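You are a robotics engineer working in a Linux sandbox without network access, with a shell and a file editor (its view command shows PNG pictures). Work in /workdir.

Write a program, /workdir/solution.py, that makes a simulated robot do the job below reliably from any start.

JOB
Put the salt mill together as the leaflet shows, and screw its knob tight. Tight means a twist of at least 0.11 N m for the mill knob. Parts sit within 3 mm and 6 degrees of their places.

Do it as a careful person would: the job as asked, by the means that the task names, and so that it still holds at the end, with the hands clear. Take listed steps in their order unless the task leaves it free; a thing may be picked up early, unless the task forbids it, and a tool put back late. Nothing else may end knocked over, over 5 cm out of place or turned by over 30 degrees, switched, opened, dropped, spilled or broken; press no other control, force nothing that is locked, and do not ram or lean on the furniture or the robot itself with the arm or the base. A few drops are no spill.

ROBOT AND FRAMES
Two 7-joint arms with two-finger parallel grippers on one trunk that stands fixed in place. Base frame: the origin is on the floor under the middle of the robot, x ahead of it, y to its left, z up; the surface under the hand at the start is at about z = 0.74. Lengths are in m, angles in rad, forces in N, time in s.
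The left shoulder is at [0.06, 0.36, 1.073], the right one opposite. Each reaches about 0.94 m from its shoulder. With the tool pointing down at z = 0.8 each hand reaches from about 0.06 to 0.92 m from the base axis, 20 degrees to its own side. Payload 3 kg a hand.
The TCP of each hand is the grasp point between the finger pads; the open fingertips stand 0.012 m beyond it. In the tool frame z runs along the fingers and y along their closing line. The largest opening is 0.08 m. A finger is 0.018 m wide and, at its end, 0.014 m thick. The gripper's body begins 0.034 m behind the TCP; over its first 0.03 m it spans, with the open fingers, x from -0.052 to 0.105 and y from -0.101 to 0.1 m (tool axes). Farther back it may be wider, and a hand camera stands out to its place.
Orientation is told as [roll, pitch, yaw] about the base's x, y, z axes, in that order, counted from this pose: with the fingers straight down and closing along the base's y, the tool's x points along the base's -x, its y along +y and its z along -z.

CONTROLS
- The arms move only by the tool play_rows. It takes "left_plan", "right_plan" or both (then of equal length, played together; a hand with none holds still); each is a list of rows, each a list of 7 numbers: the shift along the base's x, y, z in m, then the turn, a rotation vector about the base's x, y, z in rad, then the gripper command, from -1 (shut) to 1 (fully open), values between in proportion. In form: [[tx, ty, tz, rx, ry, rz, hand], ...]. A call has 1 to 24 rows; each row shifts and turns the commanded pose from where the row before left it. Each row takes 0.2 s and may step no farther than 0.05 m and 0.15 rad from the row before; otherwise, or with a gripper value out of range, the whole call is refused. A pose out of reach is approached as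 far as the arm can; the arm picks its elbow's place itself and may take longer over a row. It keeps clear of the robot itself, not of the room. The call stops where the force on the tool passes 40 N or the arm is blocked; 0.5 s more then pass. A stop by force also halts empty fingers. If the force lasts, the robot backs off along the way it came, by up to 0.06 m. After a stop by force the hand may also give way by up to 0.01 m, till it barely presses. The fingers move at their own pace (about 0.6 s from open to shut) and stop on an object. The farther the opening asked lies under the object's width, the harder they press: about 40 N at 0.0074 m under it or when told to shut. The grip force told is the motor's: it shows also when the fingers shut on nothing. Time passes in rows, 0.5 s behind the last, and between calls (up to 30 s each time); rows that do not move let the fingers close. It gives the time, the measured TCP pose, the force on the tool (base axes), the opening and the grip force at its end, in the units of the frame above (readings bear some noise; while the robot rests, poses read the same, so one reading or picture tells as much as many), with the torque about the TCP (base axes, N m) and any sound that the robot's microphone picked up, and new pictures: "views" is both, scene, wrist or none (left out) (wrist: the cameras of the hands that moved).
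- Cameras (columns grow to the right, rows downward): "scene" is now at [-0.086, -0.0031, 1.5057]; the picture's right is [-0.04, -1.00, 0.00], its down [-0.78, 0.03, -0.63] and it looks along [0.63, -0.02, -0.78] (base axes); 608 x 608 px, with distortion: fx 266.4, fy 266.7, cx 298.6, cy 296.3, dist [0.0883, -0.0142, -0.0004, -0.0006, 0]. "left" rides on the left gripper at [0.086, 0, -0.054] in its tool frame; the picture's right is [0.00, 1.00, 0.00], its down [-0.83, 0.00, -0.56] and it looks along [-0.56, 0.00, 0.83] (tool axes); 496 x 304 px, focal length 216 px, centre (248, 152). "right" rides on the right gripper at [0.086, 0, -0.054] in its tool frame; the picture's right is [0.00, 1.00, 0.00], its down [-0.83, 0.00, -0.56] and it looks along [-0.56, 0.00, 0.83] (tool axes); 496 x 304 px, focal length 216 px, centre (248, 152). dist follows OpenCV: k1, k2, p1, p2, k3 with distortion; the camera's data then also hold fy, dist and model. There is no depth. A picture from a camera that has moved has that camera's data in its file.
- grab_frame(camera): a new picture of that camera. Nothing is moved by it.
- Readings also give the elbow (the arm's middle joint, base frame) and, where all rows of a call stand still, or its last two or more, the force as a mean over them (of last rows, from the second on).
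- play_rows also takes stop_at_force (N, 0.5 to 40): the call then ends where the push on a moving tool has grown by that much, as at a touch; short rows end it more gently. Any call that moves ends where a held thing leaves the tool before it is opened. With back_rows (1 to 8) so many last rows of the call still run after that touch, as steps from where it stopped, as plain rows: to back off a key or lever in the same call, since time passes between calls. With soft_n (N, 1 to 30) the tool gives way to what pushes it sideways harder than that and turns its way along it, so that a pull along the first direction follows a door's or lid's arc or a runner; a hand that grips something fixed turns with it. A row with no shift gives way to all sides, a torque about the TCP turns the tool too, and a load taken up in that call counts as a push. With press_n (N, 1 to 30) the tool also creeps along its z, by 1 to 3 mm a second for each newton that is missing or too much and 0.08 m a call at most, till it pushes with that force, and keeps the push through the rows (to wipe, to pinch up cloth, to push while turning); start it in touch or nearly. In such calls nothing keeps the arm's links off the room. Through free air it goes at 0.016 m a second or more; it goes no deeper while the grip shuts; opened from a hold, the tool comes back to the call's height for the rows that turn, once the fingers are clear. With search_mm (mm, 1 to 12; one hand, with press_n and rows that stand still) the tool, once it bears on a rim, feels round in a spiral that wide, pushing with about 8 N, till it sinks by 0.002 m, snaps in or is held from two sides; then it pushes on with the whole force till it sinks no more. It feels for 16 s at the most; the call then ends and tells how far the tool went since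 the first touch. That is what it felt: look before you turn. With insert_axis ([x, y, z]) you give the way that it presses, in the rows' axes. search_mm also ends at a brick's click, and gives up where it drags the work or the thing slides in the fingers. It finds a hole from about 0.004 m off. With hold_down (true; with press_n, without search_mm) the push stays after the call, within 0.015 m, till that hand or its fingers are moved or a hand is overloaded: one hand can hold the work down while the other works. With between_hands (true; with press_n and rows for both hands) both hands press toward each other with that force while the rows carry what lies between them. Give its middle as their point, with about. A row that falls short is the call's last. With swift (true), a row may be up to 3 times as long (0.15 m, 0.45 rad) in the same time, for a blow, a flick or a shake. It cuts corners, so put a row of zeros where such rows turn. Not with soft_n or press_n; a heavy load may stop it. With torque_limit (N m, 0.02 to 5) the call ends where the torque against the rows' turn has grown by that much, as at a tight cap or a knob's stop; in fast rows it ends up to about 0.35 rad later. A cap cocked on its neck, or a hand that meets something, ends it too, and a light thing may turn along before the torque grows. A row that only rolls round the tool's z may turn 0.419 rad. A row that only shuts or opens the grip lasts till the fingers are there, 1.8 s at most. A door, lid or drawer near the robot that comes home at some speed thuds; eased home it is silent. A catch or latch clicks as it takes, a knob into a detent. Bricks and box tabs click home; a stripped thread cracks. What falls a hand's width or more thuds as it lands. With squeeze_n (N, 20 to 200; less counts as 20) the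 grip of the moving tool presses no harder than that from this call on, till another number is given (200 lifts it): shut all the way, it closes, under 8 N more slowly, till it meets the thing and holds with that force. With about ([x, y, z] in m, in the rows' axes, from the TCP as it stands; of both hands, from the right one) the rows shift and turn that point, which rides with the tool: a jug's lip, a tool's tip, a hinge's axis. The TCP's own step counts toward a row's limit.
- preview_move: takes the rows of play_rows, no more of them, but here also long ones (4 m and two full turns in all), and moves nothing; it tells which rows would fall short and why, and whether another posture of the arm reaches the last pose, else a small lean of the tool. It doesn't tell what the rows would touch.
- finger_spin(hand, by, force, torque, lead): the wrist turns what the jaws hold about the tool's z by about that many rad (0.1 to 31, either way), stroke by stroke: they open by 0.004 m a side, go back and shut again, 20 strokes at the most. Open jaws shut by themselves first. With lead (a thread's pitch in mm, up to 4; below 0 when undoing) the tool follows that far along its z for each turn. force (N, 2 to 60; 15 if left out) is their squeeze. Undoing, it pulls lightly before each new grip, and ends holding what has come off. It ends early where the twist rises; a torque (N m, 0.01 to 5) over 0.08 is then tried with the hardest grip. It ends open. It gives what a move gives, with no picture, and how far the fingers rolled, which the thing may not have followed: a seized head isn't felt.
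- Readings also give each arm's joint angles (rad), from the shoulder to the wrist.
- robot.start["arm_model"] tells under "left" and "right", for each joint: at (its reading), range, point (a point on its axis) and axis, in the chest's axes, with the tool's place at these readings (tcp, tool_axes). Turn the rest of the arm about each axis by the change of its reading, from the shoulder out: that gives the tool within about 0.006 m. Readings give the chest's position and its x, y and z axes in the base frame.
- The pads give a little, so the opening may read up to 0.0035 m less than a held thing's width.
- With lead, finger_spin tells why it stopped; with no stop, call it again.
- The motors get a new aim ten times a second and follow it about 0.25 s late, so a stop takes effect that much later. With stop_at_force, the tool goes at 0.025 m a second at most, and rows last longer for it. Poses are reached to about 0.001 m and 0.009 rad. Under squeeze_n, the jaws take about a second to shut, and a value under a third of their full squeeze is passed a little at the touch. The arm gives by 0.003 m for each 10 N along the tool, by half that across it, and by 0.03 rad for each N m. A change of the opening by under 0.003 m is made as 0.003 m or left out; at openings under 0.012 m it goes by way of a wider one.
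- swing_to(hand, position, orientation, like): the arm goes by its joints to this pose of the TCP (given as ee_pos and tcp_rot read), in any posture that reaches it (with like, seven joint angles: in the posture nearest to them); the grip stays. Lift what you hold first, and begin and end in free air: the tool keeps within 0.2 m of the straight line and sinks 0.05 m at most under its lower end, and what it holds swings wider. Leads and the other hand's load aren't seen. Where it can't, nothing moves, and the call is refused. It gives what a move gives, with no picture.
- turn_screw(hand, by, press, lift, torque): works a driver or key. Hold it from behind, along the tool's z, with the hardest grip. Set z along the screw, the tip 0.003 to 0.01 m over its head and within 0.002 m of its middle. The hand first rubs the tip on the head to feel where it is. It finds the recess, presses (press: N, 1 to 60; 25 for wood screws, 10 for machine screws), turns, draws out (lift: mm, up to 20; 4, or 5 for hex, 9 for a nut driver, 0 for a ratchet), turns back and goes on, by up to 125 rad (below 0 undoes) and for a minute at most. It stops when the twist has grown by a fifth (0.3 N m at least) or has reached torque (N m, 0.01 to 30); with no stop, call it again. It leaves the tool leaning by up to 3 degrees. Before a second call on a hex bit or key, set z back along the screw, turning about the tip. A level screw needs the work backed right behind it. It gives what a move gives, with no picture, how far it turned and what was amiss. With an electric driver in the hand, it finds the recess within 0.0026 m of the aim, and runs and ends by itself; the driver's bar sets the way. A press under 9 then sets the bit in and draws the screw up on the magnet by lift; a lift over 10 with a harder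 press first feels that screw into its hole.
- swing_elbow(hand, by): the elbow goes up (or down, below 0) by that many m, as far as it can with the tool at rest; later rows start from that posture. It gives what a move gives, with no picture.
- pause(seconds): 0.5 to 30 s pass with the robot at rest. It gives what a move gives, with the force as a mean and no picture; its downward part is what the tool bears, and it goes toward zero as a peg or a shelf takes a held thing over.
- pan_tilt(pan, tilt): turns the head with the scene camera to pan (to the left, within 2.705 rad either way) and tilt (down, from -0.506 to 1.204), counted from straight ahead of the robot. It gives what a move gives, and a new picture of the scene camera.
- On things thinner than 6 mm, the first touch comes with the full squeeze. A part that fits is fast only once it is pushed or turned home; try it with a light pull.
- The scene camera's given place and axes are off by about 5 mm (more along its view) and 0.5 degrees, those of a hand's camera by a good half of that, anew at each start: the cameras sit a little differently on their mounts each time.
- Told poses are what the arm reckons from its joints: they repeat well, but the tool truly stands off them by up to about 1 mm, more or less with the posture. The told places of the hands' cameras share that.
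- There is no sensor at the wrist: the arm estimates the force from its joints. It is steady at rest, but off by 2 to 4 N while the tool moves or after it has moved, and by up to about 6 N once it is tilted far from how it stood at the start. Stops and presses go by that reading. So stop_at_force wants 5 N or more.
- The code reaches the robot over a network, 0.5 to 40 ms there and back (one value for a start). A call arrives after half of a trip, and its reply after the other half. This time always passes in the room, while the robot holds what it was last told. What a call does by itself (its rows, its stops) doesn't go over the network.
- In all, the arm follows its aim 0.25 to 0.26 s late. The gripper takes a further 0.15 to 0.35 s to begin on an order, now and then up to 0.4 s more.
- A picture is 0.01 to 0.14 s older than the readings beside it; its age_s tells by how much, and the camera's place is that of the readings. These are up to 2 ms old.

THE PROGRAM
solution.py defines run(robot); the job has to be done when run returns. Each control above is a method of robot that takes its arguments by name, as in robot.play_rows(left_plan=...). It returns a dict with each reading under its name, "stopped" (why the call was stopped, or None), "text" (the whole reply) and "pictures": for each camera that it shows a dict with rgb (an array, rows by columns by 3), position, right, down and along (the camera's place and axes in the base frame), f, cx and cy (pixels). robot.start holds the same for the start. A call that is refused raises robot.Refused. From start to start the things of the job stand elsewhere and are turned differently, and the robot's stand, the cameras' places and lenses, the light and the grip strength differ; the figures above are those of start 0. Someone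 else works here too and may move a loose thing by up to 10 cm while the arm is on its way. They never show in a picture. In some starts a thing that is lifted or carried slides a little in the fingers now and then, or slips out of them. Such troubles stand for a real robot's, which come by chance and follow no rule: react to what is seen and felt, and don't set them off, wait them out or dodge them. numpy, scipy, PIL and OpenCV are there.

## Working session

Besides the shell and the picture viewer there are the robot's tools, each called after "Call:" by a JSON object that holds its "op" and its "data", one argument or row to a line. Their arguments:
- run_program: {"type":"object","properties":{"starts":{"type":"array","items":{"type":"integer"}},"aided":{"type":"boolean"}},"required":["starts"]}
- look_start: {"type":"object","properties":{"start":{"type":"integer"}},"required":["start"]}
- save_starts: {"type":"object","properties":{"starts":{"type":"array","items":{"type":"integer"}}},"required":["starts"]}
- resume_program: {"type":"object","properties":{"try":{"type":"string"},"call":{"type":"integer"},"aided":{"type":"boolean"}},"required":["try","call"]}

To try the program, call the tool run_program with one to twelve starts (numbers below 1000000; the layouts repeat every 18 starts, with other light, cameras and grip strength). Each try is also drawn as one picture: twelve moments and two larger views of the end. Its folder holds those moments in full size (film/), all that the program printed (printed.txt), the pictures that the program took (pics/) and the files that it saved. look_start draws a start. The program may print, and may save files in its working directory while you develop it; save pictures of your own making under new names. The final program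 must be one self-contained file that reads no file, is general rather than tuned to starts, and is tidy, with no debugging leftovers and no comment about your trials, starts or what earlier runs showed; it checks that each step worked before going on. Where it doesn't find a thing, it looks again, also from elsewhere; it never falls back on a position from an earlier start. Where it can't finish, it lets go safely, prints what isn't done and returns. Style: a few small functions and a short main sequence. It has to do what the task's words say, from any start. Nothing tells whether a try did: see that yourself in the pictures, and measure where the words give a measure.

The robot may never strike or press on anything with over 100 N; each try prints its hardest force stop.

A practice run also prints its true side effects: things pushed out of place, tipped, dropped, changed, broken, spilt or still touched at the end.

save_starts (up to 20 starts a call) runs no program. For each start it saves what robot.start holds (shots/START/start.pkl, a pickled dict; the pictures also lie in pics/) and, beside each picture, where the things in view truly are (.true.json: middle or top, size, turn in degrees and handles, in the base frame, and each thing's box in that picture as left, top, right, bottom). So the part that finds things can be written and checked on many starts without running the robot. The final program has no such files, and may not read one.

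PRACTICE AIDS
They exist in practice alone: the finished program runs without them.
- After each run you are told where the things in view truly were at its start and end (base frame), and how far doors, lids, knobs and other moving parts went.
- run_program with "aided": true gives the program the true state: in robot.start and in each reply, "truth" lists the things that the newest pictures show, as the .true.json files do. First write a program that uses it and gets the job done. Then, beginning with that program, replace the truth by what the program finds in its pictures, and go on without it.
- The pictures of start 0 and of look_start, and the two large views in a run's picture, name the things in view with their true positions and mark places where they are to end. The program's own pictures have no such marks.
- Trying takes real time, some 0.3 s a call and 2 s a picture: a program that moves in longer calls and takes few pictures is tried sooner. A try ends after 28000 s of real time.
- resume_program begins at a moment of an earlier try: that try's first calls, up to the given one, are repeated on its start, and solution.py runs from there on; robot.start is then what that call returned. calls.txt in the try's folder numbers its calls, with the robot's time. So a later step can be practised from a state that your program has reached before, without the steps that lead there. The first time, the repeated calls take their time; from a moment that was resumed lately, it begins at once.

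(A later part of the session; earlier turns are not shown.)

View /tmp/a.png

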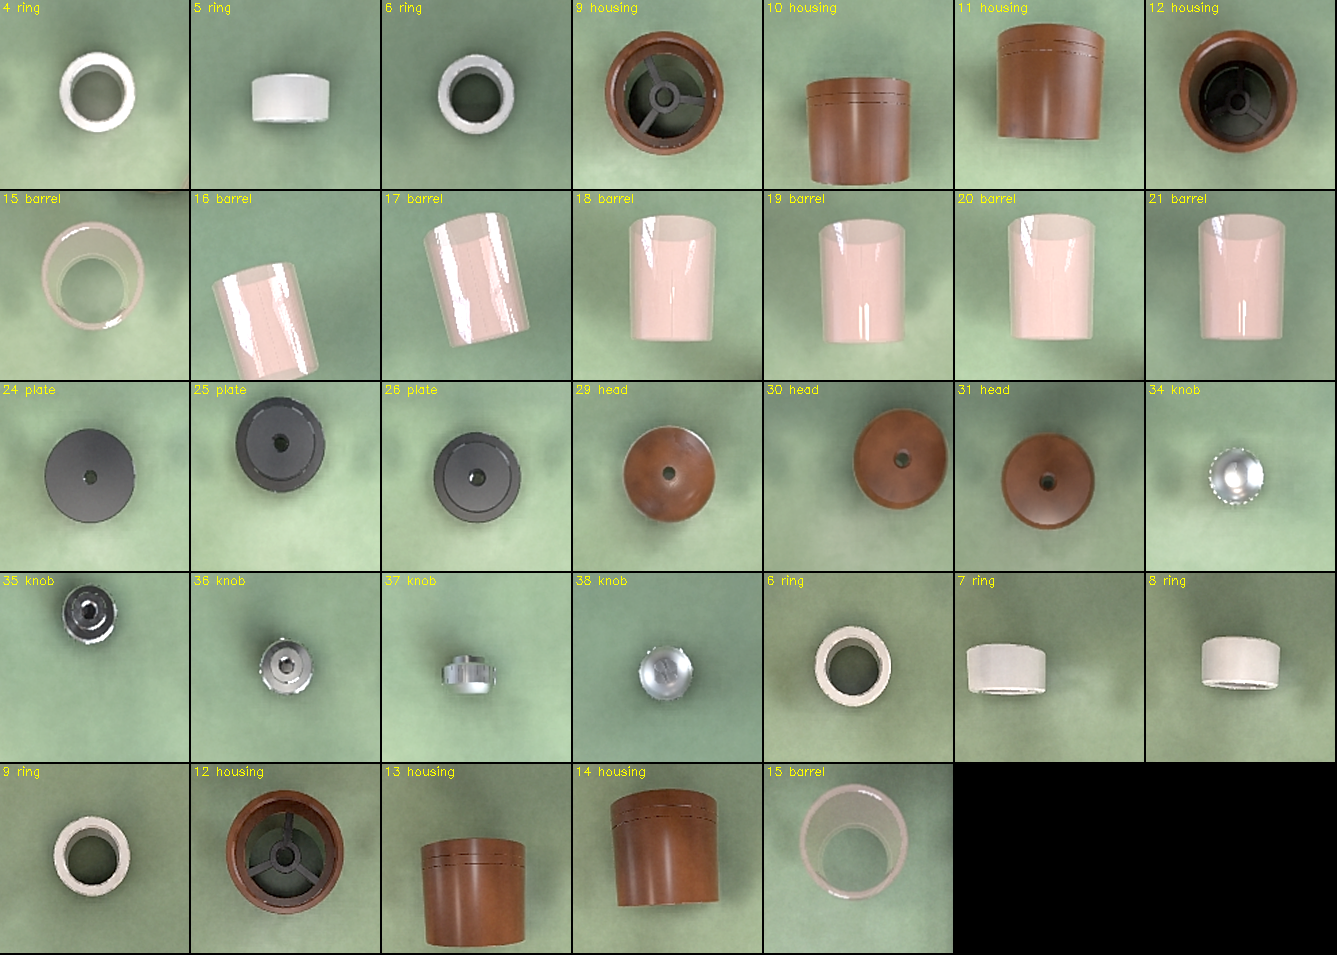

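```bash
cd /workdir && cat build.sh dbg.sh && wc -l src/*.py && cat src/a_head.py src/b_arm.py
```

```text
#!/bin/sh
# ./build.sh dev -> with logging ; ./build.sh -> final
cd /workdir
cat src/[a-y]*.py > solution.py
if [ "$1" = dev ]; then cat src/z_dev.py >> solution.py; else sed -i '/\.dbg/d' solution.py; fi
python -c "import solution"
#!/bin/sh
# ./dbg.sh body.py -> solution.py = dev build + body (defines _run)
cd /workdir; ./build.sh dev; cat $1 >> solution.py; python -c "import solution"
   41 src/a_head.py
  199 src/b_arm.py
  205 src/c_plan.py
  125 src/d1_view.py
  189 src/d2_find.py
  410 src/e_job.py
   59 src/z_dev.py
 1228 total
"""Assemble the salt mill on its shaft, in the leaflet's order, and screw its knob tight."""
import itertools
import math
from collections import namedtuple
from functools import partial

import cv2
import numpy as np
from scipy.interpolate import interp1d
from scipy.optimize import least_squares
from scipy.spatial.distance import cdist
from scipy.spatial.transform import Rotation

TABLE = 0.74
TIP = TABLE + 0.163            # top of the shaft
UP = np.array([0.0, 0.0, 1.0])
LEAN = math.radians(45)        # leaning so, the hand passes the shaft and its camera looks down on it
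LOWEST = 0.813                 # leaning so, the camera stays just over the shaft's tip
CLEAR = 0.985                  # height at which the hand and its load pass over the mill

# Outer radius, height, width between the jaws, height of the TCP over the underside when held,
# and height of the underside over the table when put on. Listed in the leaflet's order.
Part = namedtuple("Part", "radius height width grasp seat")
PARTS = {
    "foot": Part(0.0370, 0.014, 0.006, 0.139, 0.0),
    "cone": Part(0.0130, 0.019, 0.026, 0.017, 0.014),
    "ring": Part(0.0200, 0.020, 0.040, 0.017, 0.014),
    "spring": Part(0.0063, 0.019, 0.013, 0.017, 0.033),
    "housing": Part(0.0285, 0.050, 0.057, 0.046, 0.014),
    "barrel": Part(0.0240, 0.060, 0.048, 0.050, 0.057),
    "plate": Part(0.0265, 0.015, 0.053, 0.017, 0.111),
    "head": Part(0.0290, 0.026, 0.058, 0.017, 0.126),
    "knob": Part(0.0130, 0.018, 0.026, 0.017, 0.158),
}
THREAD = 0.006                 # screwing takes the knob so much farther down


class Trouble(Exception):
    """A step can't be finished."""


# ---------------------------------------------------------------- arms

# Place of the TCP, heading of the tool's x (not wrapped; pi at the start) and lean, camera side up.
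Pose = namedtuple("Pose", "p heading lean")
# A part's width between the jaws, and the hand's lean and height at which the part is set on the table.
Hold = namedtuple("Hold", "width lean z")
UPRIGHT = np.diag([-1.0, 1.0, -1.0])       # the tool's axes where roll, pitch and yaw read zero


def flat(angle):
    return np.array([math.cos(angle), math.sin(angle), 0.0])


def wrap(angle):
    return (angle + math.pi) % (2 * math.pi) - math.pi


def at(xy, z):
    return np.array([xy[0], xy[1], z])


def level(pose, z):
    return pose._replace(p=at(pose.p, z))


def shifted(pose, ahead, left=0.0):
    return pose._replace(p=pose.p + ahead * flat(pose.heading) + left * flat(pose.heading + math.pi / 2))


def tool_axes(pose):
    x = math.cos(pose.lean) * flat(pose.heading) + math.sin(pose.lean) * UP
    z = math.sin(pose.lean) * flat(pose.heading) - math.cos(pose.lean) * UP
    return np.column_stack([x, np.cross(z, x), z])


def along(poses, step, turn):
    """The straight way through some poses, cut into pieces of at most step and turn."""
    way = poses[:1]
    for a, b in zip(poses, poses[1:]):
        angle = math.hypot(b.heading - a.heading, b.lean - a.lean)
        n = math.ceil(max(np.linalg.norm(b.p - a.p) / step, angle / turn, 0.5))
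        way += [Pose(*(u + (v - u) * k / n for u, v in zip(a, b))) for k in range(1, n + 1)]
    return way


class Chain:
    """The kinematics of one arm."""

    def __init__(self, model, chest):
        self.zero = np.array(model["at"])
        self.low, self.high = np.array(model["range"]).T
        self.axes = np.array(model["axis"])
        self.axes /= np.linalg.norm(self.axes, axis=1)[:, None]
        self.points = np.array(model["point"]) + chest
        self.tcp = np.array(model["tcp"]) + chest
        self.tool = Rotation.from_matrix(np.array(model["tool_axes"]).T).as_matrix()

    def forward(self, q):
        """The TCP, the tool's axes, and a point and the axis of each joint."""
        turns = Rotation.from_rotvec(self.axes * (q - self.zero)[:, None]).as_matrix()
        rot, shift, points, axes = np.eye(3), np.zeros(3), np.empty((7, 3)), np.empty((7, 3))
        for i in range(7):
            points[i], axes[i] = rot @ self.points[i] + shift, rot @ self.axes[i]
            rot = rot @ turns[i]
            shift = points[i] - rot @ self.points[i]
        return rot @ self.tcp + shift, rot @ self.tool, points, axes

    def inverse(self, pose, q):
        """Joint angles near q that reach the pose well within their ranges, or None."""
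        goal = tool_axes(pose)
        for _ in range(30):
            tcp, tool, points, axes = self.forward(q)
            error = np.r_[pose.p - tcp, 0.3 * Rotation.from_matrix(goal @ tool.T).as_rotvec()]
            jac = np.vstack([np.cross(axes, tcp - points).T, 0.3 * axes.T])
            inv = jac.T @ np.linalg.inv(jac @ jac.T + 1e-4 * np.eye(6))
            ease = -0.3 * ((2 * q - self.low - self.high) / (self.high - self.low)) ** 7
            ease[2] -= 0.2 * q[2]
            step = inv @ error + ease - inv @ (jac @ ease)
            q = np.clip(q + step * min(1.0, 0.3 / np.abs(step).max()), self.low, self.high)
            if np.linalg.norm(error) < 1e-3:
                return q if self.margin(q) > 0.05 else None
        return None

    def margin(self, q):
        """How far the nearest joint is from its end; a stretched elbow or wrist counts as one."""
        return min(np.minimum(q - self.low, self.high - q).min(), q[3] - 0.45, q[5] - 0.05)


class Arm:
    """One arm with its gripper and camera."""

    def __init__(self, robot, side):
        self.robot, self.side = robot, side
        self.chain = Chain(robot.start["arm_model"][side], np.array(robot.start["chest position"]))
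        self.shoulder = self.chain.points[0]
        self.sign = math.copysign(1, self.shoulder[1])
        self.home = Pose(np.array([0.33, 0.62 * self.sign, 1.1]), math.pi + 0.7 * self.sign, 0.0)
        self.reply = robot.start
        self.heading, self.grip = math.pi, 1.0
        self.load = None       # name of the part in the jaws
        self.hold = None       # how it is held
        self.mounts = []       # measures of how far the camera sits off its told place

    def read(self, name):
        return np.array(self.reply[f"{self.side}_{name}"])

    @property
    def axes(self):
        return Rotation.from_euler("xyz", self.read("tcp_rot")).as_matrix() @ UPRIGHT

    @property
    def pose(self):
        x, y, z = self.axes.T
        heading = self.heading + wrap(math.atan2(y[0], -y[1]) - self.heading)
        return Pose(self.read("ee_pos"), heading, math.atan2(x[2], -z[2]))

    @property
    def width(self):
        return float(self.read("width"))

    def bearing(self, xy):
        return math.atan2(xy[1] - self.shoulder[1], xy[0] - self.shoulder[0])

    def drawn_in(self, pose):
        """The pose at a reach where the hand can turn every way."""
        return pose._replace(p=at(self.shoulder + 0.55 * flat(self.bearing(pose.p)), pose.p[2]))

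    def play(self, rows, **options):
        self.reply = self.robot.play_rows(**{f"{self.side}_plan": rows}, **options)
        return self.reply["stopped"]

    def move(self, *goals, step=0.04, turn=0.12, **options):
        """Go straight from pose to pose. Returns whether the hand got there."""
        poses = along([self.pose, *goals], step, turn)
        axes = [self.axes] + [tool_axes(pose) for pose in poses[1:]]
        rows = [[*(b.p - a.p).tolist(), *Rotation.from_matrix(v @ u.T).as_rotvec().tolist(), self.grip]
                for a, b, u, v in zip(poses, poses[1:], axes, axes[1:])]
        for first in range(0, len(rows), 24):
            stopped = self.play(rows[first:first + 24], **options)
            self.heading = poses[min(first + 12, len(rows))].heading
            self.heading = self.pose.heading
            if stopped:
                return False
        return self.is_at(goals[-1], 0.01)

    def is_at(self, goal, tolerance):
        turned = Rotation.from_matrix(self.axes @ tool_axes(goal).T).magnitude()
        return np.linalg.norm(self.pose.p - goal.p) < tolerance and turned < 15 * tolerance

    def settle(self, goal):
        """Go to a nearby pose and trim away what is left of the error."""
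        for _ in range(4):
            if self.is_at(goal, 0.0004) or not self.move(goal, step=0.015, turn=0.06):
                break
        return self.is_at(goal, 0.002)

    def lower(self, goal):
        """Go slowly, and stop at a touch. Returns whether the hand got there untouched."""
        return self.move(goal, step=0.005, stop_at_force=6)

    def rise(self):
        if self.pose.p[2] < CLEAR - 0.002:
            self.move(level(self.pose, CLEAR), step=0.03)

    def swing(self, goal, joints):
        """Go to a pose by the joints."""
        angles = Rotation.from_matrix(tool_axes(goal) @ UPRIGHT).as_euler("xyz")
        self.reply = self.robot.swing_to(hand=self.side, position=goal.p.tolist(), orientation=angles.tolist(),
                                         like=joints.tolist())
        self.heading = goal.heading

    def spin(self, **options):
        """Turn what is between the jaws stroke by stroke. Returns why that ended early."""
        wrist = self.read("joint angles")[6]
        self.reply = self.robot.finger_spin(hand=self.side, **options)
        self.heading -= self.read("joint angles")[6] - wrist
        return self.reply["stopped"] or ""

    def jaws(self, width, **options):
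        self.grip = min(1.0, max(-1.0, width / 0.04 - 1))
        self.play([[0.0] * 6 + [self.grip]], **options)

    def wait(self, seconds=0.5):
        self.reply = self.robot.pause(seconds=seconds)

    def holds(self):
        return self.load is not None and 0.8 * self.hold.width - 0.002 < self.width < self.hold.width + 0.002

    def look(self):
        """A new picture. With the jaws wide open it also serves to measure the camera's place."""
        self.wait()
        view = View(self.robot.grab_frame(camera=self.side)["pictures"][self.side])
        if self.width > 0.0798:
            error, share = mount_error(view, self.pose.p, self.axes)
            self.mounts += [error] * int(share > 0.8)
        if not self.mounts:
            raise Trouble(f"the {self.side} camera doesn't make out its fingers")
        view.position += np.median(self.mounts, axis=0) @ view.axes
        return view
```

```bash
cd /workdir && cat src/c_plan.py src/d1_view.py
```

```text
# ---------------------------------------------------------------- clearance and planning

# The hand as balls (x, y, z, radius in mm, tool frame): body, side block, camera and wrist.
HAND = 1e-3 * np.array(
    [(0, y, z, 24) for y in range(-80, 81, 20) for z in (-58, -80, -95)]
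    + [(-42, y, z, 14) for y in (-8, 8) for z in (-56, -75)]
    + [(35, 0, -92, 7), (50, 0, -86, 7), (65, 0, -81, 7), (91, 0, -68, 19)]
    + [(0, 0, z, 47) for z in (-140, -175, -215, -255)] + [(-25, y, -140, 32) for y in (-60, 60)])
FINGER = 1e-3 * np.array([(0, 7, 2, 11), (0, 14, -15, 12), (0, 18, -30, 13)])
CARD_WIDTH, CARD_DEPTH, CARD_HEIGHT = 0.42, 0.19, 0.265

Way = namedtuple("Way", "gap margin")
Stance = namedtuple("Stance", "arm pose")


def any_side(arm, facing):
    """Headings for a hand, given the one that faces its shoulder."""
    return facing + np.radians(np.arange(-150, 151, 15))


def own_side(arm, facing):
    """Headings at which the forearm leaves room for the other hand over it."""
    return facing + arm.sign * np.radians([105, 120])


def only(*headings):
    return lambda arm, facing: [facing + wrap(heading - facing) for heading in headings]


def balls(arm, pose, q, opening):
    """The fingers, the hand and the forearm as balls in the base frame."""
    finger = FINGER + [0, opening / 2, 0, 0]
    hand = np.vstack([finger, finger * [1, -1, 1, 1], HAND])
    joints = arm.chain.forward(q)[2]
    forearm = np.linspace(joints[3], joints[4], 7)
    centres = np.vstack([hand[:, :3] @ tool_axes(pose).T + pose.p, forearm])
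    return centres, np.r_[hand[:, 3], np.full(7, 0.065)]


def whole_arm(arm, pose, q):
    """The arm from its stand to its fingers as balls."""
    centres, radii = balls(arm, pose, q, 0.08)
    upper = np.linspace(arm.shoulder, arm.chain.forward(q)[2][3], 5)
    column = np.linspace(arm.shoulder, at(arm.shoulder, TABLE), 5)
    return np.vstack([centres, upper, column]), np.r_[radii, np.full(10, 0.13)]


class Bench:
    """The arms, and where things stand: the loose parts, the foot with what is on it, the leaflet."""

    def __init__(self, robot):
        self.arms = [Arm(robot, "left"), Arm(robot, "right")]
        self.resting = {arm: whole_arm(arm, arm.home, posture(arm, arm.home)) for arm in self.arms}
        self.places, self.built = {}, []
        self.current = None    # the part that has been taken up and is not yet seen to sit
        self.card = None       # middle of the leaflet's lower edge, and the heading it leans in
        self.front = None      # x of the table's front edge
        self.latest, self.failed = None, []    # the stance in use, and those that led to trouble

    def other(self, arm):
        return self.arms[arm is self.arms[0]]

    def mount(self, name):
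        """Note that a part is on the shaft."""
        self.places.pop(name, None)
        self.built.append(name)

    def profiles(self):
        """The profile of each thing that stands on the table; the foot's takes in what is built on it."""
        profiles = {name: LOOKS[name].profile for name in PARTS if name not in self.built}
        profiles["foot"] = profiles["foot"] + [(radius, z + 1e3 * PARTS[name].seat) for name in self.built
                                               for radius, z in LOOKS[name].profile if radius > 20]
        return profiles

    def posts(self, skip):
        """Upright cylinders (x, y, radius, top) that stand in for the parts."""
        posts = []
        for name, xy in self.places.items():
            if name not in skip:
                stack = [(PARTS[name].radius, PARTS[name].height)]
                if name == "foot":
                    stack += [(PARTS[n].radius, PARTS[n].seat + PARTS[n].height) for n in self.built]
                    stack.append((0.003, TIP - TABLE))
                posts += [(*xy, radius, TABLE + top) for radius, top in stack]
        return np.array(posts).reshape(-1, 4)

    def gaps(self, points, skip=()):
        """How far each point is from the nearest part or from the leaflet."""
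        posts = self.posts(skip)
        out = np.linalg.norm(points[:, None, :2] - posts[:, :2], axis=2) - posts[:, 2]
        over = points[:, None, 2] - posts[:, 3]
        gaps = np.hypot(np.maximum(out, 0), np.maximum(over, 0)).min(axis=1, initial=1.0)
        if self.card is None:
            return gaps
        rel = points - at(self.card, TABLE)
        back, side = rel @ flat(self.card[2]), rel @ flat(self.card[2] + math.pi / 2)
        front = (rel[:, 2] * CARD_DEPTH - back * CARD_HEIGHT) / math.hypot(CARD_DEPTH, CARD_HEIGHT)
        outside = np.maximum([front, np.abs(side) - CARD_WIDTH / 2, rel[:, 2] - CARD_HEIGHT], 0)
        return np.minimum(gaps, np.maximum(np.hypot(*outside[:2]), outside[2]) - 0.008)

    def follow(self, arm, poses, q, opening, skip, other=None):
        """The least clearance and joint margin on the way through some poses; below 0 where it fails.
        The other arm is taken to be at its home unless its balls are given."""
        gap = margin = 1.0
        others, sizes = other or self.resting[self.other(arm)]
        for pose in along(poses, 0.03, 0.25):
            q = None if q is None else arm.chain.inverse(pose, q)
            if q is None:
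                return Way(-1.0, -1.0)
            centres, radii = balls(arm, pose, q, opening)
            apart = np.minimum(self.gaps(centres, skip), (cdist(centres, others) - sizes).min(axis=1))
            gap = min(gap, (apart - radii).min(), centres[-1, 2] - TABLE - 0.09)
            margin = min(margin, arm.chain.margin(q))
        return Way(gap, margin)

    def stance(self, arms, xy, lean, way, opening, skip, headings=any_side):
        """The best arm and heading to work at a place, or None.
        The way is a list of (ahead, z, turn); the stance holds its first pose."""
        found = []
        for arm in arms:
            for heading in headings(arm, arm.bearing(xy) + math.pi):
                poses = [shifted(Pose(at(xy, z), heading + turn, lean), ahead) for ahead, z, turn in way]
                check = self.follow(arm, poses, posture(arm, poses[0]), opening, skip)
                if check.gap > 0.004 and check.margin > 0.2:
                    failures = sum(old.arm is arm and math.dist(old.pose.p, poses[0].p) < 0.08
                                   and abs(old.pose.heading - heading) < 0.4 for old in self.failed)
                    merit = min(check.gap, 0.03) / 0.03 + min(check.margin, 0.7) / 0.7 - failures
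                    found.append((merit - 0.1 * abs(heading - arm.heading), Stance(arm, poses[0])))
        return max(found, key=lambda pair: pair[0])[1] if found else None

    def take(self, stances):
        """Take the first stance that exists."""
        self.latest = next(filter(None, stances), None)
        if self.latest is None:
            raise Trouble("no hand has room to work")
        return self.latest

    def room(self, places, name):
        """For each place on the table, how far it is from the things other than a part."""
        return self.gaps(np.c_[places, np.full(len(places), TABLE)], [name])

    def workroom(self, places, name):
        """The room to work on a part: none near the table's edge, nor for the foot where an arm reaches badly."""
        room = self.room(places, name) * (places[:, 0] > self.front + 0.1)
        if name == "foot":
            return room * (cdist(places, [arm.shoulder[:2] for arm in self.arms]).max(axis=1) < 0.68)
        return np.minimum(room, np.linalg.norm(places - self.places["foot"], axis=1) - 0.08)

    def free_places(self, arm):
        """Roomy places in front of the robot for what an arm carries, the best first."""
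        places = grid((0.36, 0.66, 0.02), (-0.33, 0.33, 0.03))
        best = (0.47, 0) if arm.load == "foot" else (0.54, 0.18 * arm.sign)
        merits = np.minimum(self.workroom(places, arm.load), 0.13) - 0.2 * np.linalg.norm(places - best, axis=1)
        return places[np.argsort(-merits)[:30:2]]


def posture(arm, pose):
    """The joint angles that the arm takes when it goes to a pose from its usual posture, or None."""
    if np.linalg.norm(pose.p - arm.shoulder) > 0.98:
        return None
    near = arm.drawn_in(pose)
    q = arm.chain.zero
    for step in along([Pose(near.p, math.pi + arm.bearing(pose.p), 0.0), near, pose], 0.15, 0.6):
        q = None if q is None else arm.chain.inverse(step, q)
    return q


def travel(bench, arm, goal):
    """Take the hand up, across and down to a pose over the parts, by a way that is clear."""
    arm.rise()
    here, other = arm.pose, bench.other(arm)
    if arm.is_at(goal, 0.005):
        return
    follow = partial(bench.follow, arm, q=arm.read("joint angles"), opening=arm.width, skip=["foot", arm.load],
                     other=whole_arm(other, other.pose, other.read("joint angles")))
    least, ways = min(0.0, follow([here]).gap - 0.002), []
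    for height in (CLEAR, 1.09):
        up, over = (level(pose, max(height, pose.p[2])) for pose in (here, goal))
        arc = [arm.drawn_in(pose) for pose in along([up, over], 0.15, 1.0)]
        for way in ([up, over, goal], [up, *arc, over, goal]):
            check = follow([here, *way])
            ways.append((min((check.gap - least) / 0.04, check.margin / 0.2, 1.0), way))
    merit, way = max(ways, key=lambda pair: pair[0])
    if merit <= 0:
        raise Trouble(f"the {arm.side} hand has no clear way")
    if not arm.move(*way):
        raise Trouble(f"the {arm.side} hand is stopped on its way")


def go_home(bench, arm):
    """Take a hand out of the way; by its joints if it has no straight way or the arm has wound itself up."""
    home = arm.home._replace(lean=arm.pose.lean if arm.load else 0.0)
    usual = posture(arm, home)
    try:
        travel(bench, arm, home)
    except Trouble:
        arm.move(level(arm.pose, 1.15))
    if not arm.is_at(home, 0.01) or np.abs(arm.read("joint angles") - usual).max() > 1.0:
        arm.swing(home, usual)


def call_up(bench, arm, goal):
    """Send the other arm home, then this one to a pose."""
    go_home(bench, bench.other(arm))
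    travel(bench, arm, goal)


# ---------------------------------------------------------------- pictures

ROUND = np.array([flat(angle)[:2] for angle in np.linspace(0, 2 * math.pi, 48, endpoint=False)])


def grid(*spans):
    """All combinations of some ranges, each given as (first, last, step)."""
    axes = np.meshgrid(*(np.arange(first, last + step / 2, step) for first, last, step in spans))
    return np.column_stack([axis.ravel() for axis in axes])


def sample(image, pixels):
    """The image's values at some pixels (an array of three dimensions); NaN outside it."""
    pieces = np.array_split(pixels.astype(np.float32), len(pixels) // 30000 + 1)
    return np.concatenate([cv2.remap(image, piece, None, cv2.INTER_LINEAR, borderValue=(math.nan,) * 3)
                           for piece in pieces])


def lathe(profile, axis=UP):
    """Points on a round body, from the (radius, height) of its circles in mm and the way its top points."""
    across = np.linalg.svd(axis[None])[2][1:]
    return 1e-3 * np.vstack([radius * ROUND @ across + z * axis for radius, z in profile])


class View:
    """A picture of a hand's camera, with its colours measured against the green table."""

    def __init__(self, picture):
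        self.axes = np.array([picture[key] for key in ("right", "down", "along")])
        self.position = np.array(picture["position"])
        self.f, self.centre = picture["f"], np.array([picture["cx"], picture["cy"]]) - 0.5
        self.rgb = cv2.GaussianBlur(picture["rgb"].astype(np.float32), (0, 0), 0.7)
        red, green, blue = cv2.split(np.log(self.rgb + 10))
        colour = cv2.merge([red - green, blue - green, green])
        greenness = green - np.maximum(red, blue)
        table = np.median(colour[greenness > np.percentile(greenness, 80)], axis=0)
        for tolerance in (0.12, 0.08):
            bare = (np.linalg.norm((colour - table)[..., :2], axis=2) < tolerance).astype(np.float32)
            weight = cv2.blur(bare, (61, 61))[..., None]
            table = (cv2.blur(colour * bare[..., None], (61, 61)) + 0.02 * table) / (weight + 0.02)
        self.colour = colour - table       # redder, bluer and brighter than the table nearby
        self.solid = np.clip(np.linalg.norm(self.colour[..., :2], axis=2) / 0.1 - 0.5, 0, 1).astype(np.float32)

    def project(self, points):
        seen = (points - self.position) @ self.axes.T
        return self.centre + self.f * seen[..., :2] / np.maximum(seen[..., 2:], 0.01)

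    def at(self, image, points):
        return sample(image, self.project(points))

    def likeness(self, colour):
        """For each pixel, from 0 to 1, how well it lies in the ranges of a colour."""
        low, high = np.float32(colour).T
        off = np.maximum(low - self.colour, self.colour - high) / np.float32([0.06, 0.06, 0.25])
        return np.clip(1 - off, 0, 1).prod(axis=2)

    def hull(self, body):
        """The points of a body that lie farthest out in the picture, for each way in ROUND."""
        return body[np.argmax(ROUND @ self.project(body).T, axis=1)]

    def outline(self, look, base):
        """Points on an upright body's outline and on the rim of its bore, and the way out of it in the picture."""
        points = self.hull(base + lathe(look.profile))
        if look.bore is None:
            return points, ROUND
        return np.vstack([points, self.hull(base + lathe([look.bore]))]), np.vstack([ROUND, -ROUND])

    def silhouette(self, body, place):
        """Evenly spaced points on the outline of a convex body at a place, and the way out of it in the picture."""
        corners = np.c_[self.hull(body + place), ROUND][[*range(len(ROUND)), 0]]
        length = np.cumsum(np.r_[0, np.linalg.norm(np.diff(self.project(corners[:, :3]), axis=0), axis=1) + 1e-3])
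        even = interp1d(length, corners, axis=0)(np.linspace(0, length[-1], len(ROUND), endpoint=False))
        return even[:, :3], even[:, 3:]

    def search(self, inside, trace, start, shifts):
        """Shift a model from start so that its outline, trace(place), lies best on the borders of the map `inside`.
        Returns the place and how well it does, up to 1."""
        points, normals = trace(start)
        pixels = self.project(points + shifts[:, None])
        contrast = sample(inside, pixels - 1.5 * normals) - sample(inside, pixels + 2 * normals)
        scores = np.nan_to_num(np.clip(contrast / 0.7, -1, 1)).mean(axis=1)
        return start + shifts[scores.argmax()], scores.max()

    def edges(self, inside, pixels, normals, reach):
        """Seek along each normal where the map `inside` falls off: the pixels, and how sure each is."""
        steps = np.arange(-reach - 3, reach + 3.1, 0.25)
        lines = pixels[:, None] + steps[:, None] * normals[:, None]
        rgb, inside = sample(self.rgb, lines), sample(inside, lines)
        border = np.clip(np.nan_to_num(inside[:, 2:-22] - inside[:, 22:-2]), 0, 1)
        score = border * np.nan_to_num(np.linalg.norm(rgb[:, 9:-15] - rgb[:, 15:-9], axis=2))
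        rows, best = np.arange(len(lines)), score.argmax(axis=1)
        return lines[rows, best + 12], border[rows, best]

    def fit(self, inside, trace, start, free, reach):
        """Move a model from start along the free axes till its outline, trace(place), lies on the picture's.
        Returns the place and the share of the outline that was found."""
        amounts = np.zeros(len(free))
        for reach in (reach, reach / 2 + 1, 2.5, 2):
            points, normals = trace(start + amounts @ free)
            found, sure = self.edges(inside, self.project(points), normals, reach)
            misses = lambda more: ((self.project(points + 1e-3 * more @ free) - found) * normals).sum(axis=1)
            more = least_squares(lambda more: np.r_[sure * misses(more), 0.02 * more], 0 * amounts,
                                 loss="cauchy", f_scale=reach / 4).x
            amounts += 1e-3 * more
        self.dbg = (self.project(points + 1e-3 * more @ free), found, sure, misses(more))
        return start + amounts @ free, np.mean(sure * (np.abs(misses(more)) < 1.2))


# Where the black pad of a wide open finger meets its light shank: the ends of two edges (mm, tool frame).
PAD_EDGES = [((11, 48, -4.2), (11, 48, 6.8)), ((7, 48, -5.7), (-5, 48, -5.7))]


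def mount_error(view, tcp, axes):
    """How far the camera sits off its told place, from where it sees the open fingers; and how sure."""
    points, outward = [], []
    for ends, side in itertools.product(PAD_EDGES, (1, -1)):
        points += list(1e-3 * np.linspace(*ends, 12) * [1, side, 1] @ axes.T + tcp)
        du, dv = np.diff(view.project(np.array(points[-2:])), axis=0)[0]
        outward += [np.array([dv, -du]) / math.hypot(du, dv) * np.sign(dv) * side] * 12
    dark, trace = -2 * view.colour[..., 2], lambda shift: (np.array(points) + shift, np.array(outward))
    shift, _ = view.search(dark, trace, np.zeros(3), grid(*[(-0.011, 0.011, 0.001)] * 3))
    shift, share = view.fit(dark, trace, shift, np.eye(3), 4)
    return -view.axes @ shift, share
```

```bash
cd /workdir && cat src/d2_find.py
```

```text
# ---------------------------------------------------------------- finding things

# Ranges of redder, bluer and brighter than the table.
GREY = (0.08, 0.22), (0.14, 0.32)
BROWN = (0.22, 0.90), (-0.35, 0.17), (-1.5, 0.1)

# The circles (radius, height in mm) that make a part's outline, the rim of its bore, and its colour.
# Chrome flanks mirror the table and are left out.
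Look = namedtuple("Look", "profile bore colour", defaults=(None, None))
LOOKS = {
    "foot": Look([(36.3, 11)]),
    "cone": Look([(13, 0.8), (12.9, 8.5), (9.2, 18.6)], (3.4, 18.2), (*GREY, (-0.5, 0.5))),
    "ring": Look([(19.8, 0.3), (20, 19.6)], (14.9, 17), (*GREY, (-0.2, 1.2))),
    "spring": Look([(6.1, 0), (6.3, 18.2)], None, ((0.08, 0.6), (-1.5, -0.1), (-1.2, 0.6))),
    "housing": Look([(28.5, 0.1), (28.5, 49.8)], (3.8, 40.3), BROWN),
    "barrel": Look([(23.3, 0.5), (23.8, 59.6)], (20.6, 3), ((0.07, 0.3), (0.0, 0.14), (-0.2, 0.3))),
    "plate": Look([(21, 1), (26.3, 7), (26.6, 13.4)], (3.8, 14.6), (*GREY, (-1.6, -0.25))),
    "head": Look([(25, 1.5), (28, 12), (26.3, 17.3), (23.6, 22.2)], (3.7, 24.3), BROWN),
    "knob": Look([(12.9, 12.8), (10.4, 16.6)], None, (*GREY, (-0.5, 1.5))),
}
Sighting = namedtuple("Sighting", "xy score")
TAPER = Look([(2.6, -11), (2.1, 0)])       # the shiny end of the shaft
WHOLE_KNOB = [(7, 0), (12.4, 4), (12.4, 12.5), (3, 14)]
KNURL = Look([(13, 4), (13, 12.8)])        # the knob's flank, which shows against the head


def around(xy, reach, step):
    return grid(*((middle - reach, middle + reach, step) for middle in xy))


def circles(places, z, radius, count):
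    """A level circle of points round each place."""
    ways = ROUND[::len(ROUND) // count]
    return np.dstack([places[:, None] + radius * ways, np.full((len(places), count), z)])


def outline_scores(view, like, profile, places):
    """For each place on the table, the share of a body's outline that has its colour within and table without."""
    radii, heights = 1e-3 * np.array(profile, float).T
    bases, ways = circles(places, TABLE, 0, 1), circles(np.zeros((1, 2)), 0, 1, 24)[0]
    reach = ((bases[:, 0] - view.position) @ ways.T)[..., None] + radii
    widest = np.argmax(reach / np.maximum(view.position[2] - TABLE - heights, 0.01), axis=2)[..., None]
    rim = bases + radii[widest] * ways + heights[widest] * UP
    within = view.at(like, rim - np.clip(0.2 * radii.max(), 0.0025, 0.004) * ways)
    return np.nan_to_num(within * (1 - view.at(view.solid, rim + 0.004 * ways))).mean(axis=1)


def top_scores(view, like, name, places):
    """Tell look-alikes apart by their tops: the housing is open, the cone has a dark bore and the knob none."""
    top, light = TABLE + PARTS[name].height, view.colour[..., 2]
    if name in ("housing", "head"):
        closed = view.at(like, circles(places, top, 0.012, 12)).mean(axis=1)
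        return np.clip(2 * closed - 0.5 if name == "head" else 1.8 - 1.5 * closed, 0, 1)
    if name in ("cone", "knob"):
        rim = np.percentile(view.at(light, circles(places, top, 0.007, 12)), 25, axis=1)
        bore = rim - view.at(light, circles(places, top, 0.0025 * (name == "knob"), 6)).min(axis=1)
        return np.clip(0.5 + 5 * bore if name == "cone" else 1 - 4 * bore, 0, 1)
    return 1.0


def rate(view, name, profile, places):
    """Those of the places where a part may stand, and from 0 to 1 how well it shows there."""
    like = view.solid if name == "foot" else view.likeness(LOOKS[name].colour)
    radius, z = 1e-3 * np.array(profile[-1])
    near = view.at(cv2.dilate(like, np.ones((5, 5))), circles(places, TABLE + z, 0.85 * radius, 4))
    places = places[np.nansum(near, axis=1) > 2.5]
    if not len(places):
        return places, np.zeros(0)
    return places, np.nan_to_num(outline_scores(view, like, profile, places) * top_scores(view, like, name, places))


def find_parts(views, profiles, places):
    """Where each part shows best among its places, and how well. The clearest comes first and takes its spot."""
    sightings = []
    for view, name in itertools.product(views, profiles):
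        rated = zip(*rate(view, name, profiles[name], places[name]))
        sightings += [(name, Sighting(xy, score)) for xy, score in rated if score > 0.5]
    found = {}
    for name, new in sorted(sightings, key=lambda pair: -pair[1].score):
        if name not in found and all(math.dist(new.xy, old.xy) > PARTS[name].radius + PARTS[other].radius - 0.006
                                     for other, old in found.items()):
            found[name] = new
    return found


def refine(view, profile, xy):
    """The exact place of a body that stands on the table near xy, or None."""
    base, share = view.fit(view.solid, partial(view.outline, Look(profile)), at(xy, TABLE), np.eye(3)[:2], 5)
    return base[:2] if share > 0.4 else None


def find_tip(view, xy):
    """The exact place of the shaft's tip near xy, or None."""
    steel, trace = view.likeness((*GREY, (-3, 3))) + view.colour[..., 2], partial(view.outline, TAPER)
    tip, _ = view.search(steel, trace, at(xy, TIP), grid((-0.004, 0.004, 0.0005), (-0.004, 0.004, 0.0005), (0, 0, 1)))
    tip, share = view.fit(steel, trace, tip, np.eye(3)[:2], 2)
    return tip[:2] if share > 0.3 else None


def find_knob(view, near):
    """A point on the line of sight to the middle of the knob's underside, or None."""
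    steel, trace = view.colour @ np.float32([-1.5, 0, 0.4]), partial(view.outline, KNURL)
    base, _ = view.search(steel, trace, near, grid((-0.01, 0.01, 0.0007), (-0.01, 0.01, 0.0007), (0, 0, 1)))
    base, share = view.fit(steel, trace, base, np.eye(3)[:2], 3)
    return base if share > 0.2 else None


def crossing(lines):
    """The point nearest to some lines, each through two points, and by how much they miss it."""
    across = [np.eye(3) - np.outer(b - a, b - a) / ((b - a) @ (b - a)) for a, b in lines]
    point = np.linalg.solve(sum(across), sum(m @ a for m, (a, _) in zip(across, lines)))
    return point, max(np.linalg.norm(m @ (point - a)) for m, (a, _) in zip(across, lines))


def find_held(view, name, pose):
    """From the TCP to the middle of the held part's underside, and the share of its outline that was found."""
    usual, trace = pose.p - PARTS[name].grasp * UP, partial(view.outline, LOOKS[name])
    shifts = grid((-0.016, 0.016, 0.0007), (-0.022, 0.012, 0.001)) @ [flat(pose.heading), UP]
    base, _ = view.search(view.solid, trace, usual, shifts)
    base, share = view.fit(view.solid, trace, base, np.eye(3), 3)
    level_base, level_share = view.fit(view.solid, trace, usual, np.eye(3)[:2], 4)
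    slid = 0.003 < np.linalg.norm(base - usual) < 0.03 and share > level_share + 0.1
    if not slid and np.linalg.norm(level_base - usual) < 0.0015:
        base, share = level_base, level_share
    return base - pose.p, share * (np.linalg.norm(base - usual) < 0.03)


def find_seat(view, name, xy):
    """How far a part on the shaft is over its seat, or None."""
    look = LOOKS[name] if name == "ring" else LOOKS[name]._replace(bore=None)
    inside = view.likeness(look.colour) if name in ("ring", "spring", "head") else view.solid
    seat, trace = at(xy, TABLE + PARTS[name].seat), partial(view.outline, look)
    base, _ = view.search(inside, trace, seat, grid((0, 0, 1), (0, 0, 1), (-0.004, 0.05, 0.001)))
    base, share = view.fit(inside, trace, base, UP[None], 3)
    return base[2] - seat[2] if share > 0.15 else None


def find_lie(view, name, xy, places, expected):
    """Which of some places near xy a part rests on, and the way its top points, going by its silhouette.
    Where that is the same both ways round, the way expected decides."""
    profile = WHOLE_KNOB if name == "knob" else LOOKS[name].profile
    axes = [flat(angle) for angle in np.radians(range(0, 360, 5))]
    if name == "cone":         # it can lie on its taper too
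        axes += [0.92 * axis - 0.392 * UP for axis in axes]
    shifts, results = np.c_[places - xy, np.zeros(len(places))], []
    for axis in [UP, -UP, *axes]:
        body = lathe(profile, axis) - PARTS[name].height / 2 * axis
        middle = at(xy, TABLE - body[:, 2].min())
        results.append((*view.search(view.solid, partial(view.silhouette, body), middle, shifts), axis))
    middle, score, axis = max(results, key=lambda result: result[1] + 0.025 * result[2] @ expected)
    view.dbg = results
    if score < 0.3:
        raise Trouble(f"the {name} isn't where it was")
    return middle[:2], axis


def find_way_up(view, name, xy):
    return UP


def find_card(views):
    """The middle of the leaflet's lower edge and the heading that it leans in, or None."""
    across = np.linspace(-0.5, 0.5, 13)[1:-1] * CARD_WIDTH
    edge = [(0, side, 0, -1, 0) for side in across]
    edge += [(rise * CARD_DEPTH, out * CARD_WIDTH / 2, rise * CARD_HEIGHT, 0, out) for rise in (0.03, 0.1, 0.17) for out in (1, -1)]
    back, side, z, out_back, out_side = np.array(edge).T

    def solid(view, cards, margin):
        x, y, cos, sin = (column[:, None] for column in (*cards.T[:2], np.cos(cards[:, 2]), np.sin(cards[:, 2])))
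        b, s = back + margin * out_back, side + margin * out_side
        return view.at(view.solid, np.dstack([x + b * cos - s * sin, y + b * sin + s * cos, 0 * b + 0 * x + TABLE + z]))

    cards = grid((0.6, 1.05, 0.015), (-0.45, 0.45, 0.02), (-0.42, 0.42, 0.07))
    for margin in (0.02, 0.008, 0.004):
        steps = [solid(view, cards, -margin) * (1 - solid(view, cards, margin)) for view in views]
        scores = np.nan_to_num(steps).mean(axis=(0, 2))
        card = cards[scores.argmax()]
        cards = card + margin * grid((-1, 1, 0.2), (-1, 1, 0.2), (-4, 4, 0.8))
    return card if scores.max() > 0.25 else None


def find_front(views):
    """The x from which on the table is seen bare in front of the robot."""
    xs = np.arange(0.15, 0.6, 0.005)
    points = np.array([[(x, y, TABLE) for y in np.linspace(-0.2, 0.2, 21)] for x in xs])
    bare = np.nanmean(np.hstack([1 - view.at(view.solid, points) for view in views]), axis=1)
    return xs[np.argmax(bare > 0.6)]
```

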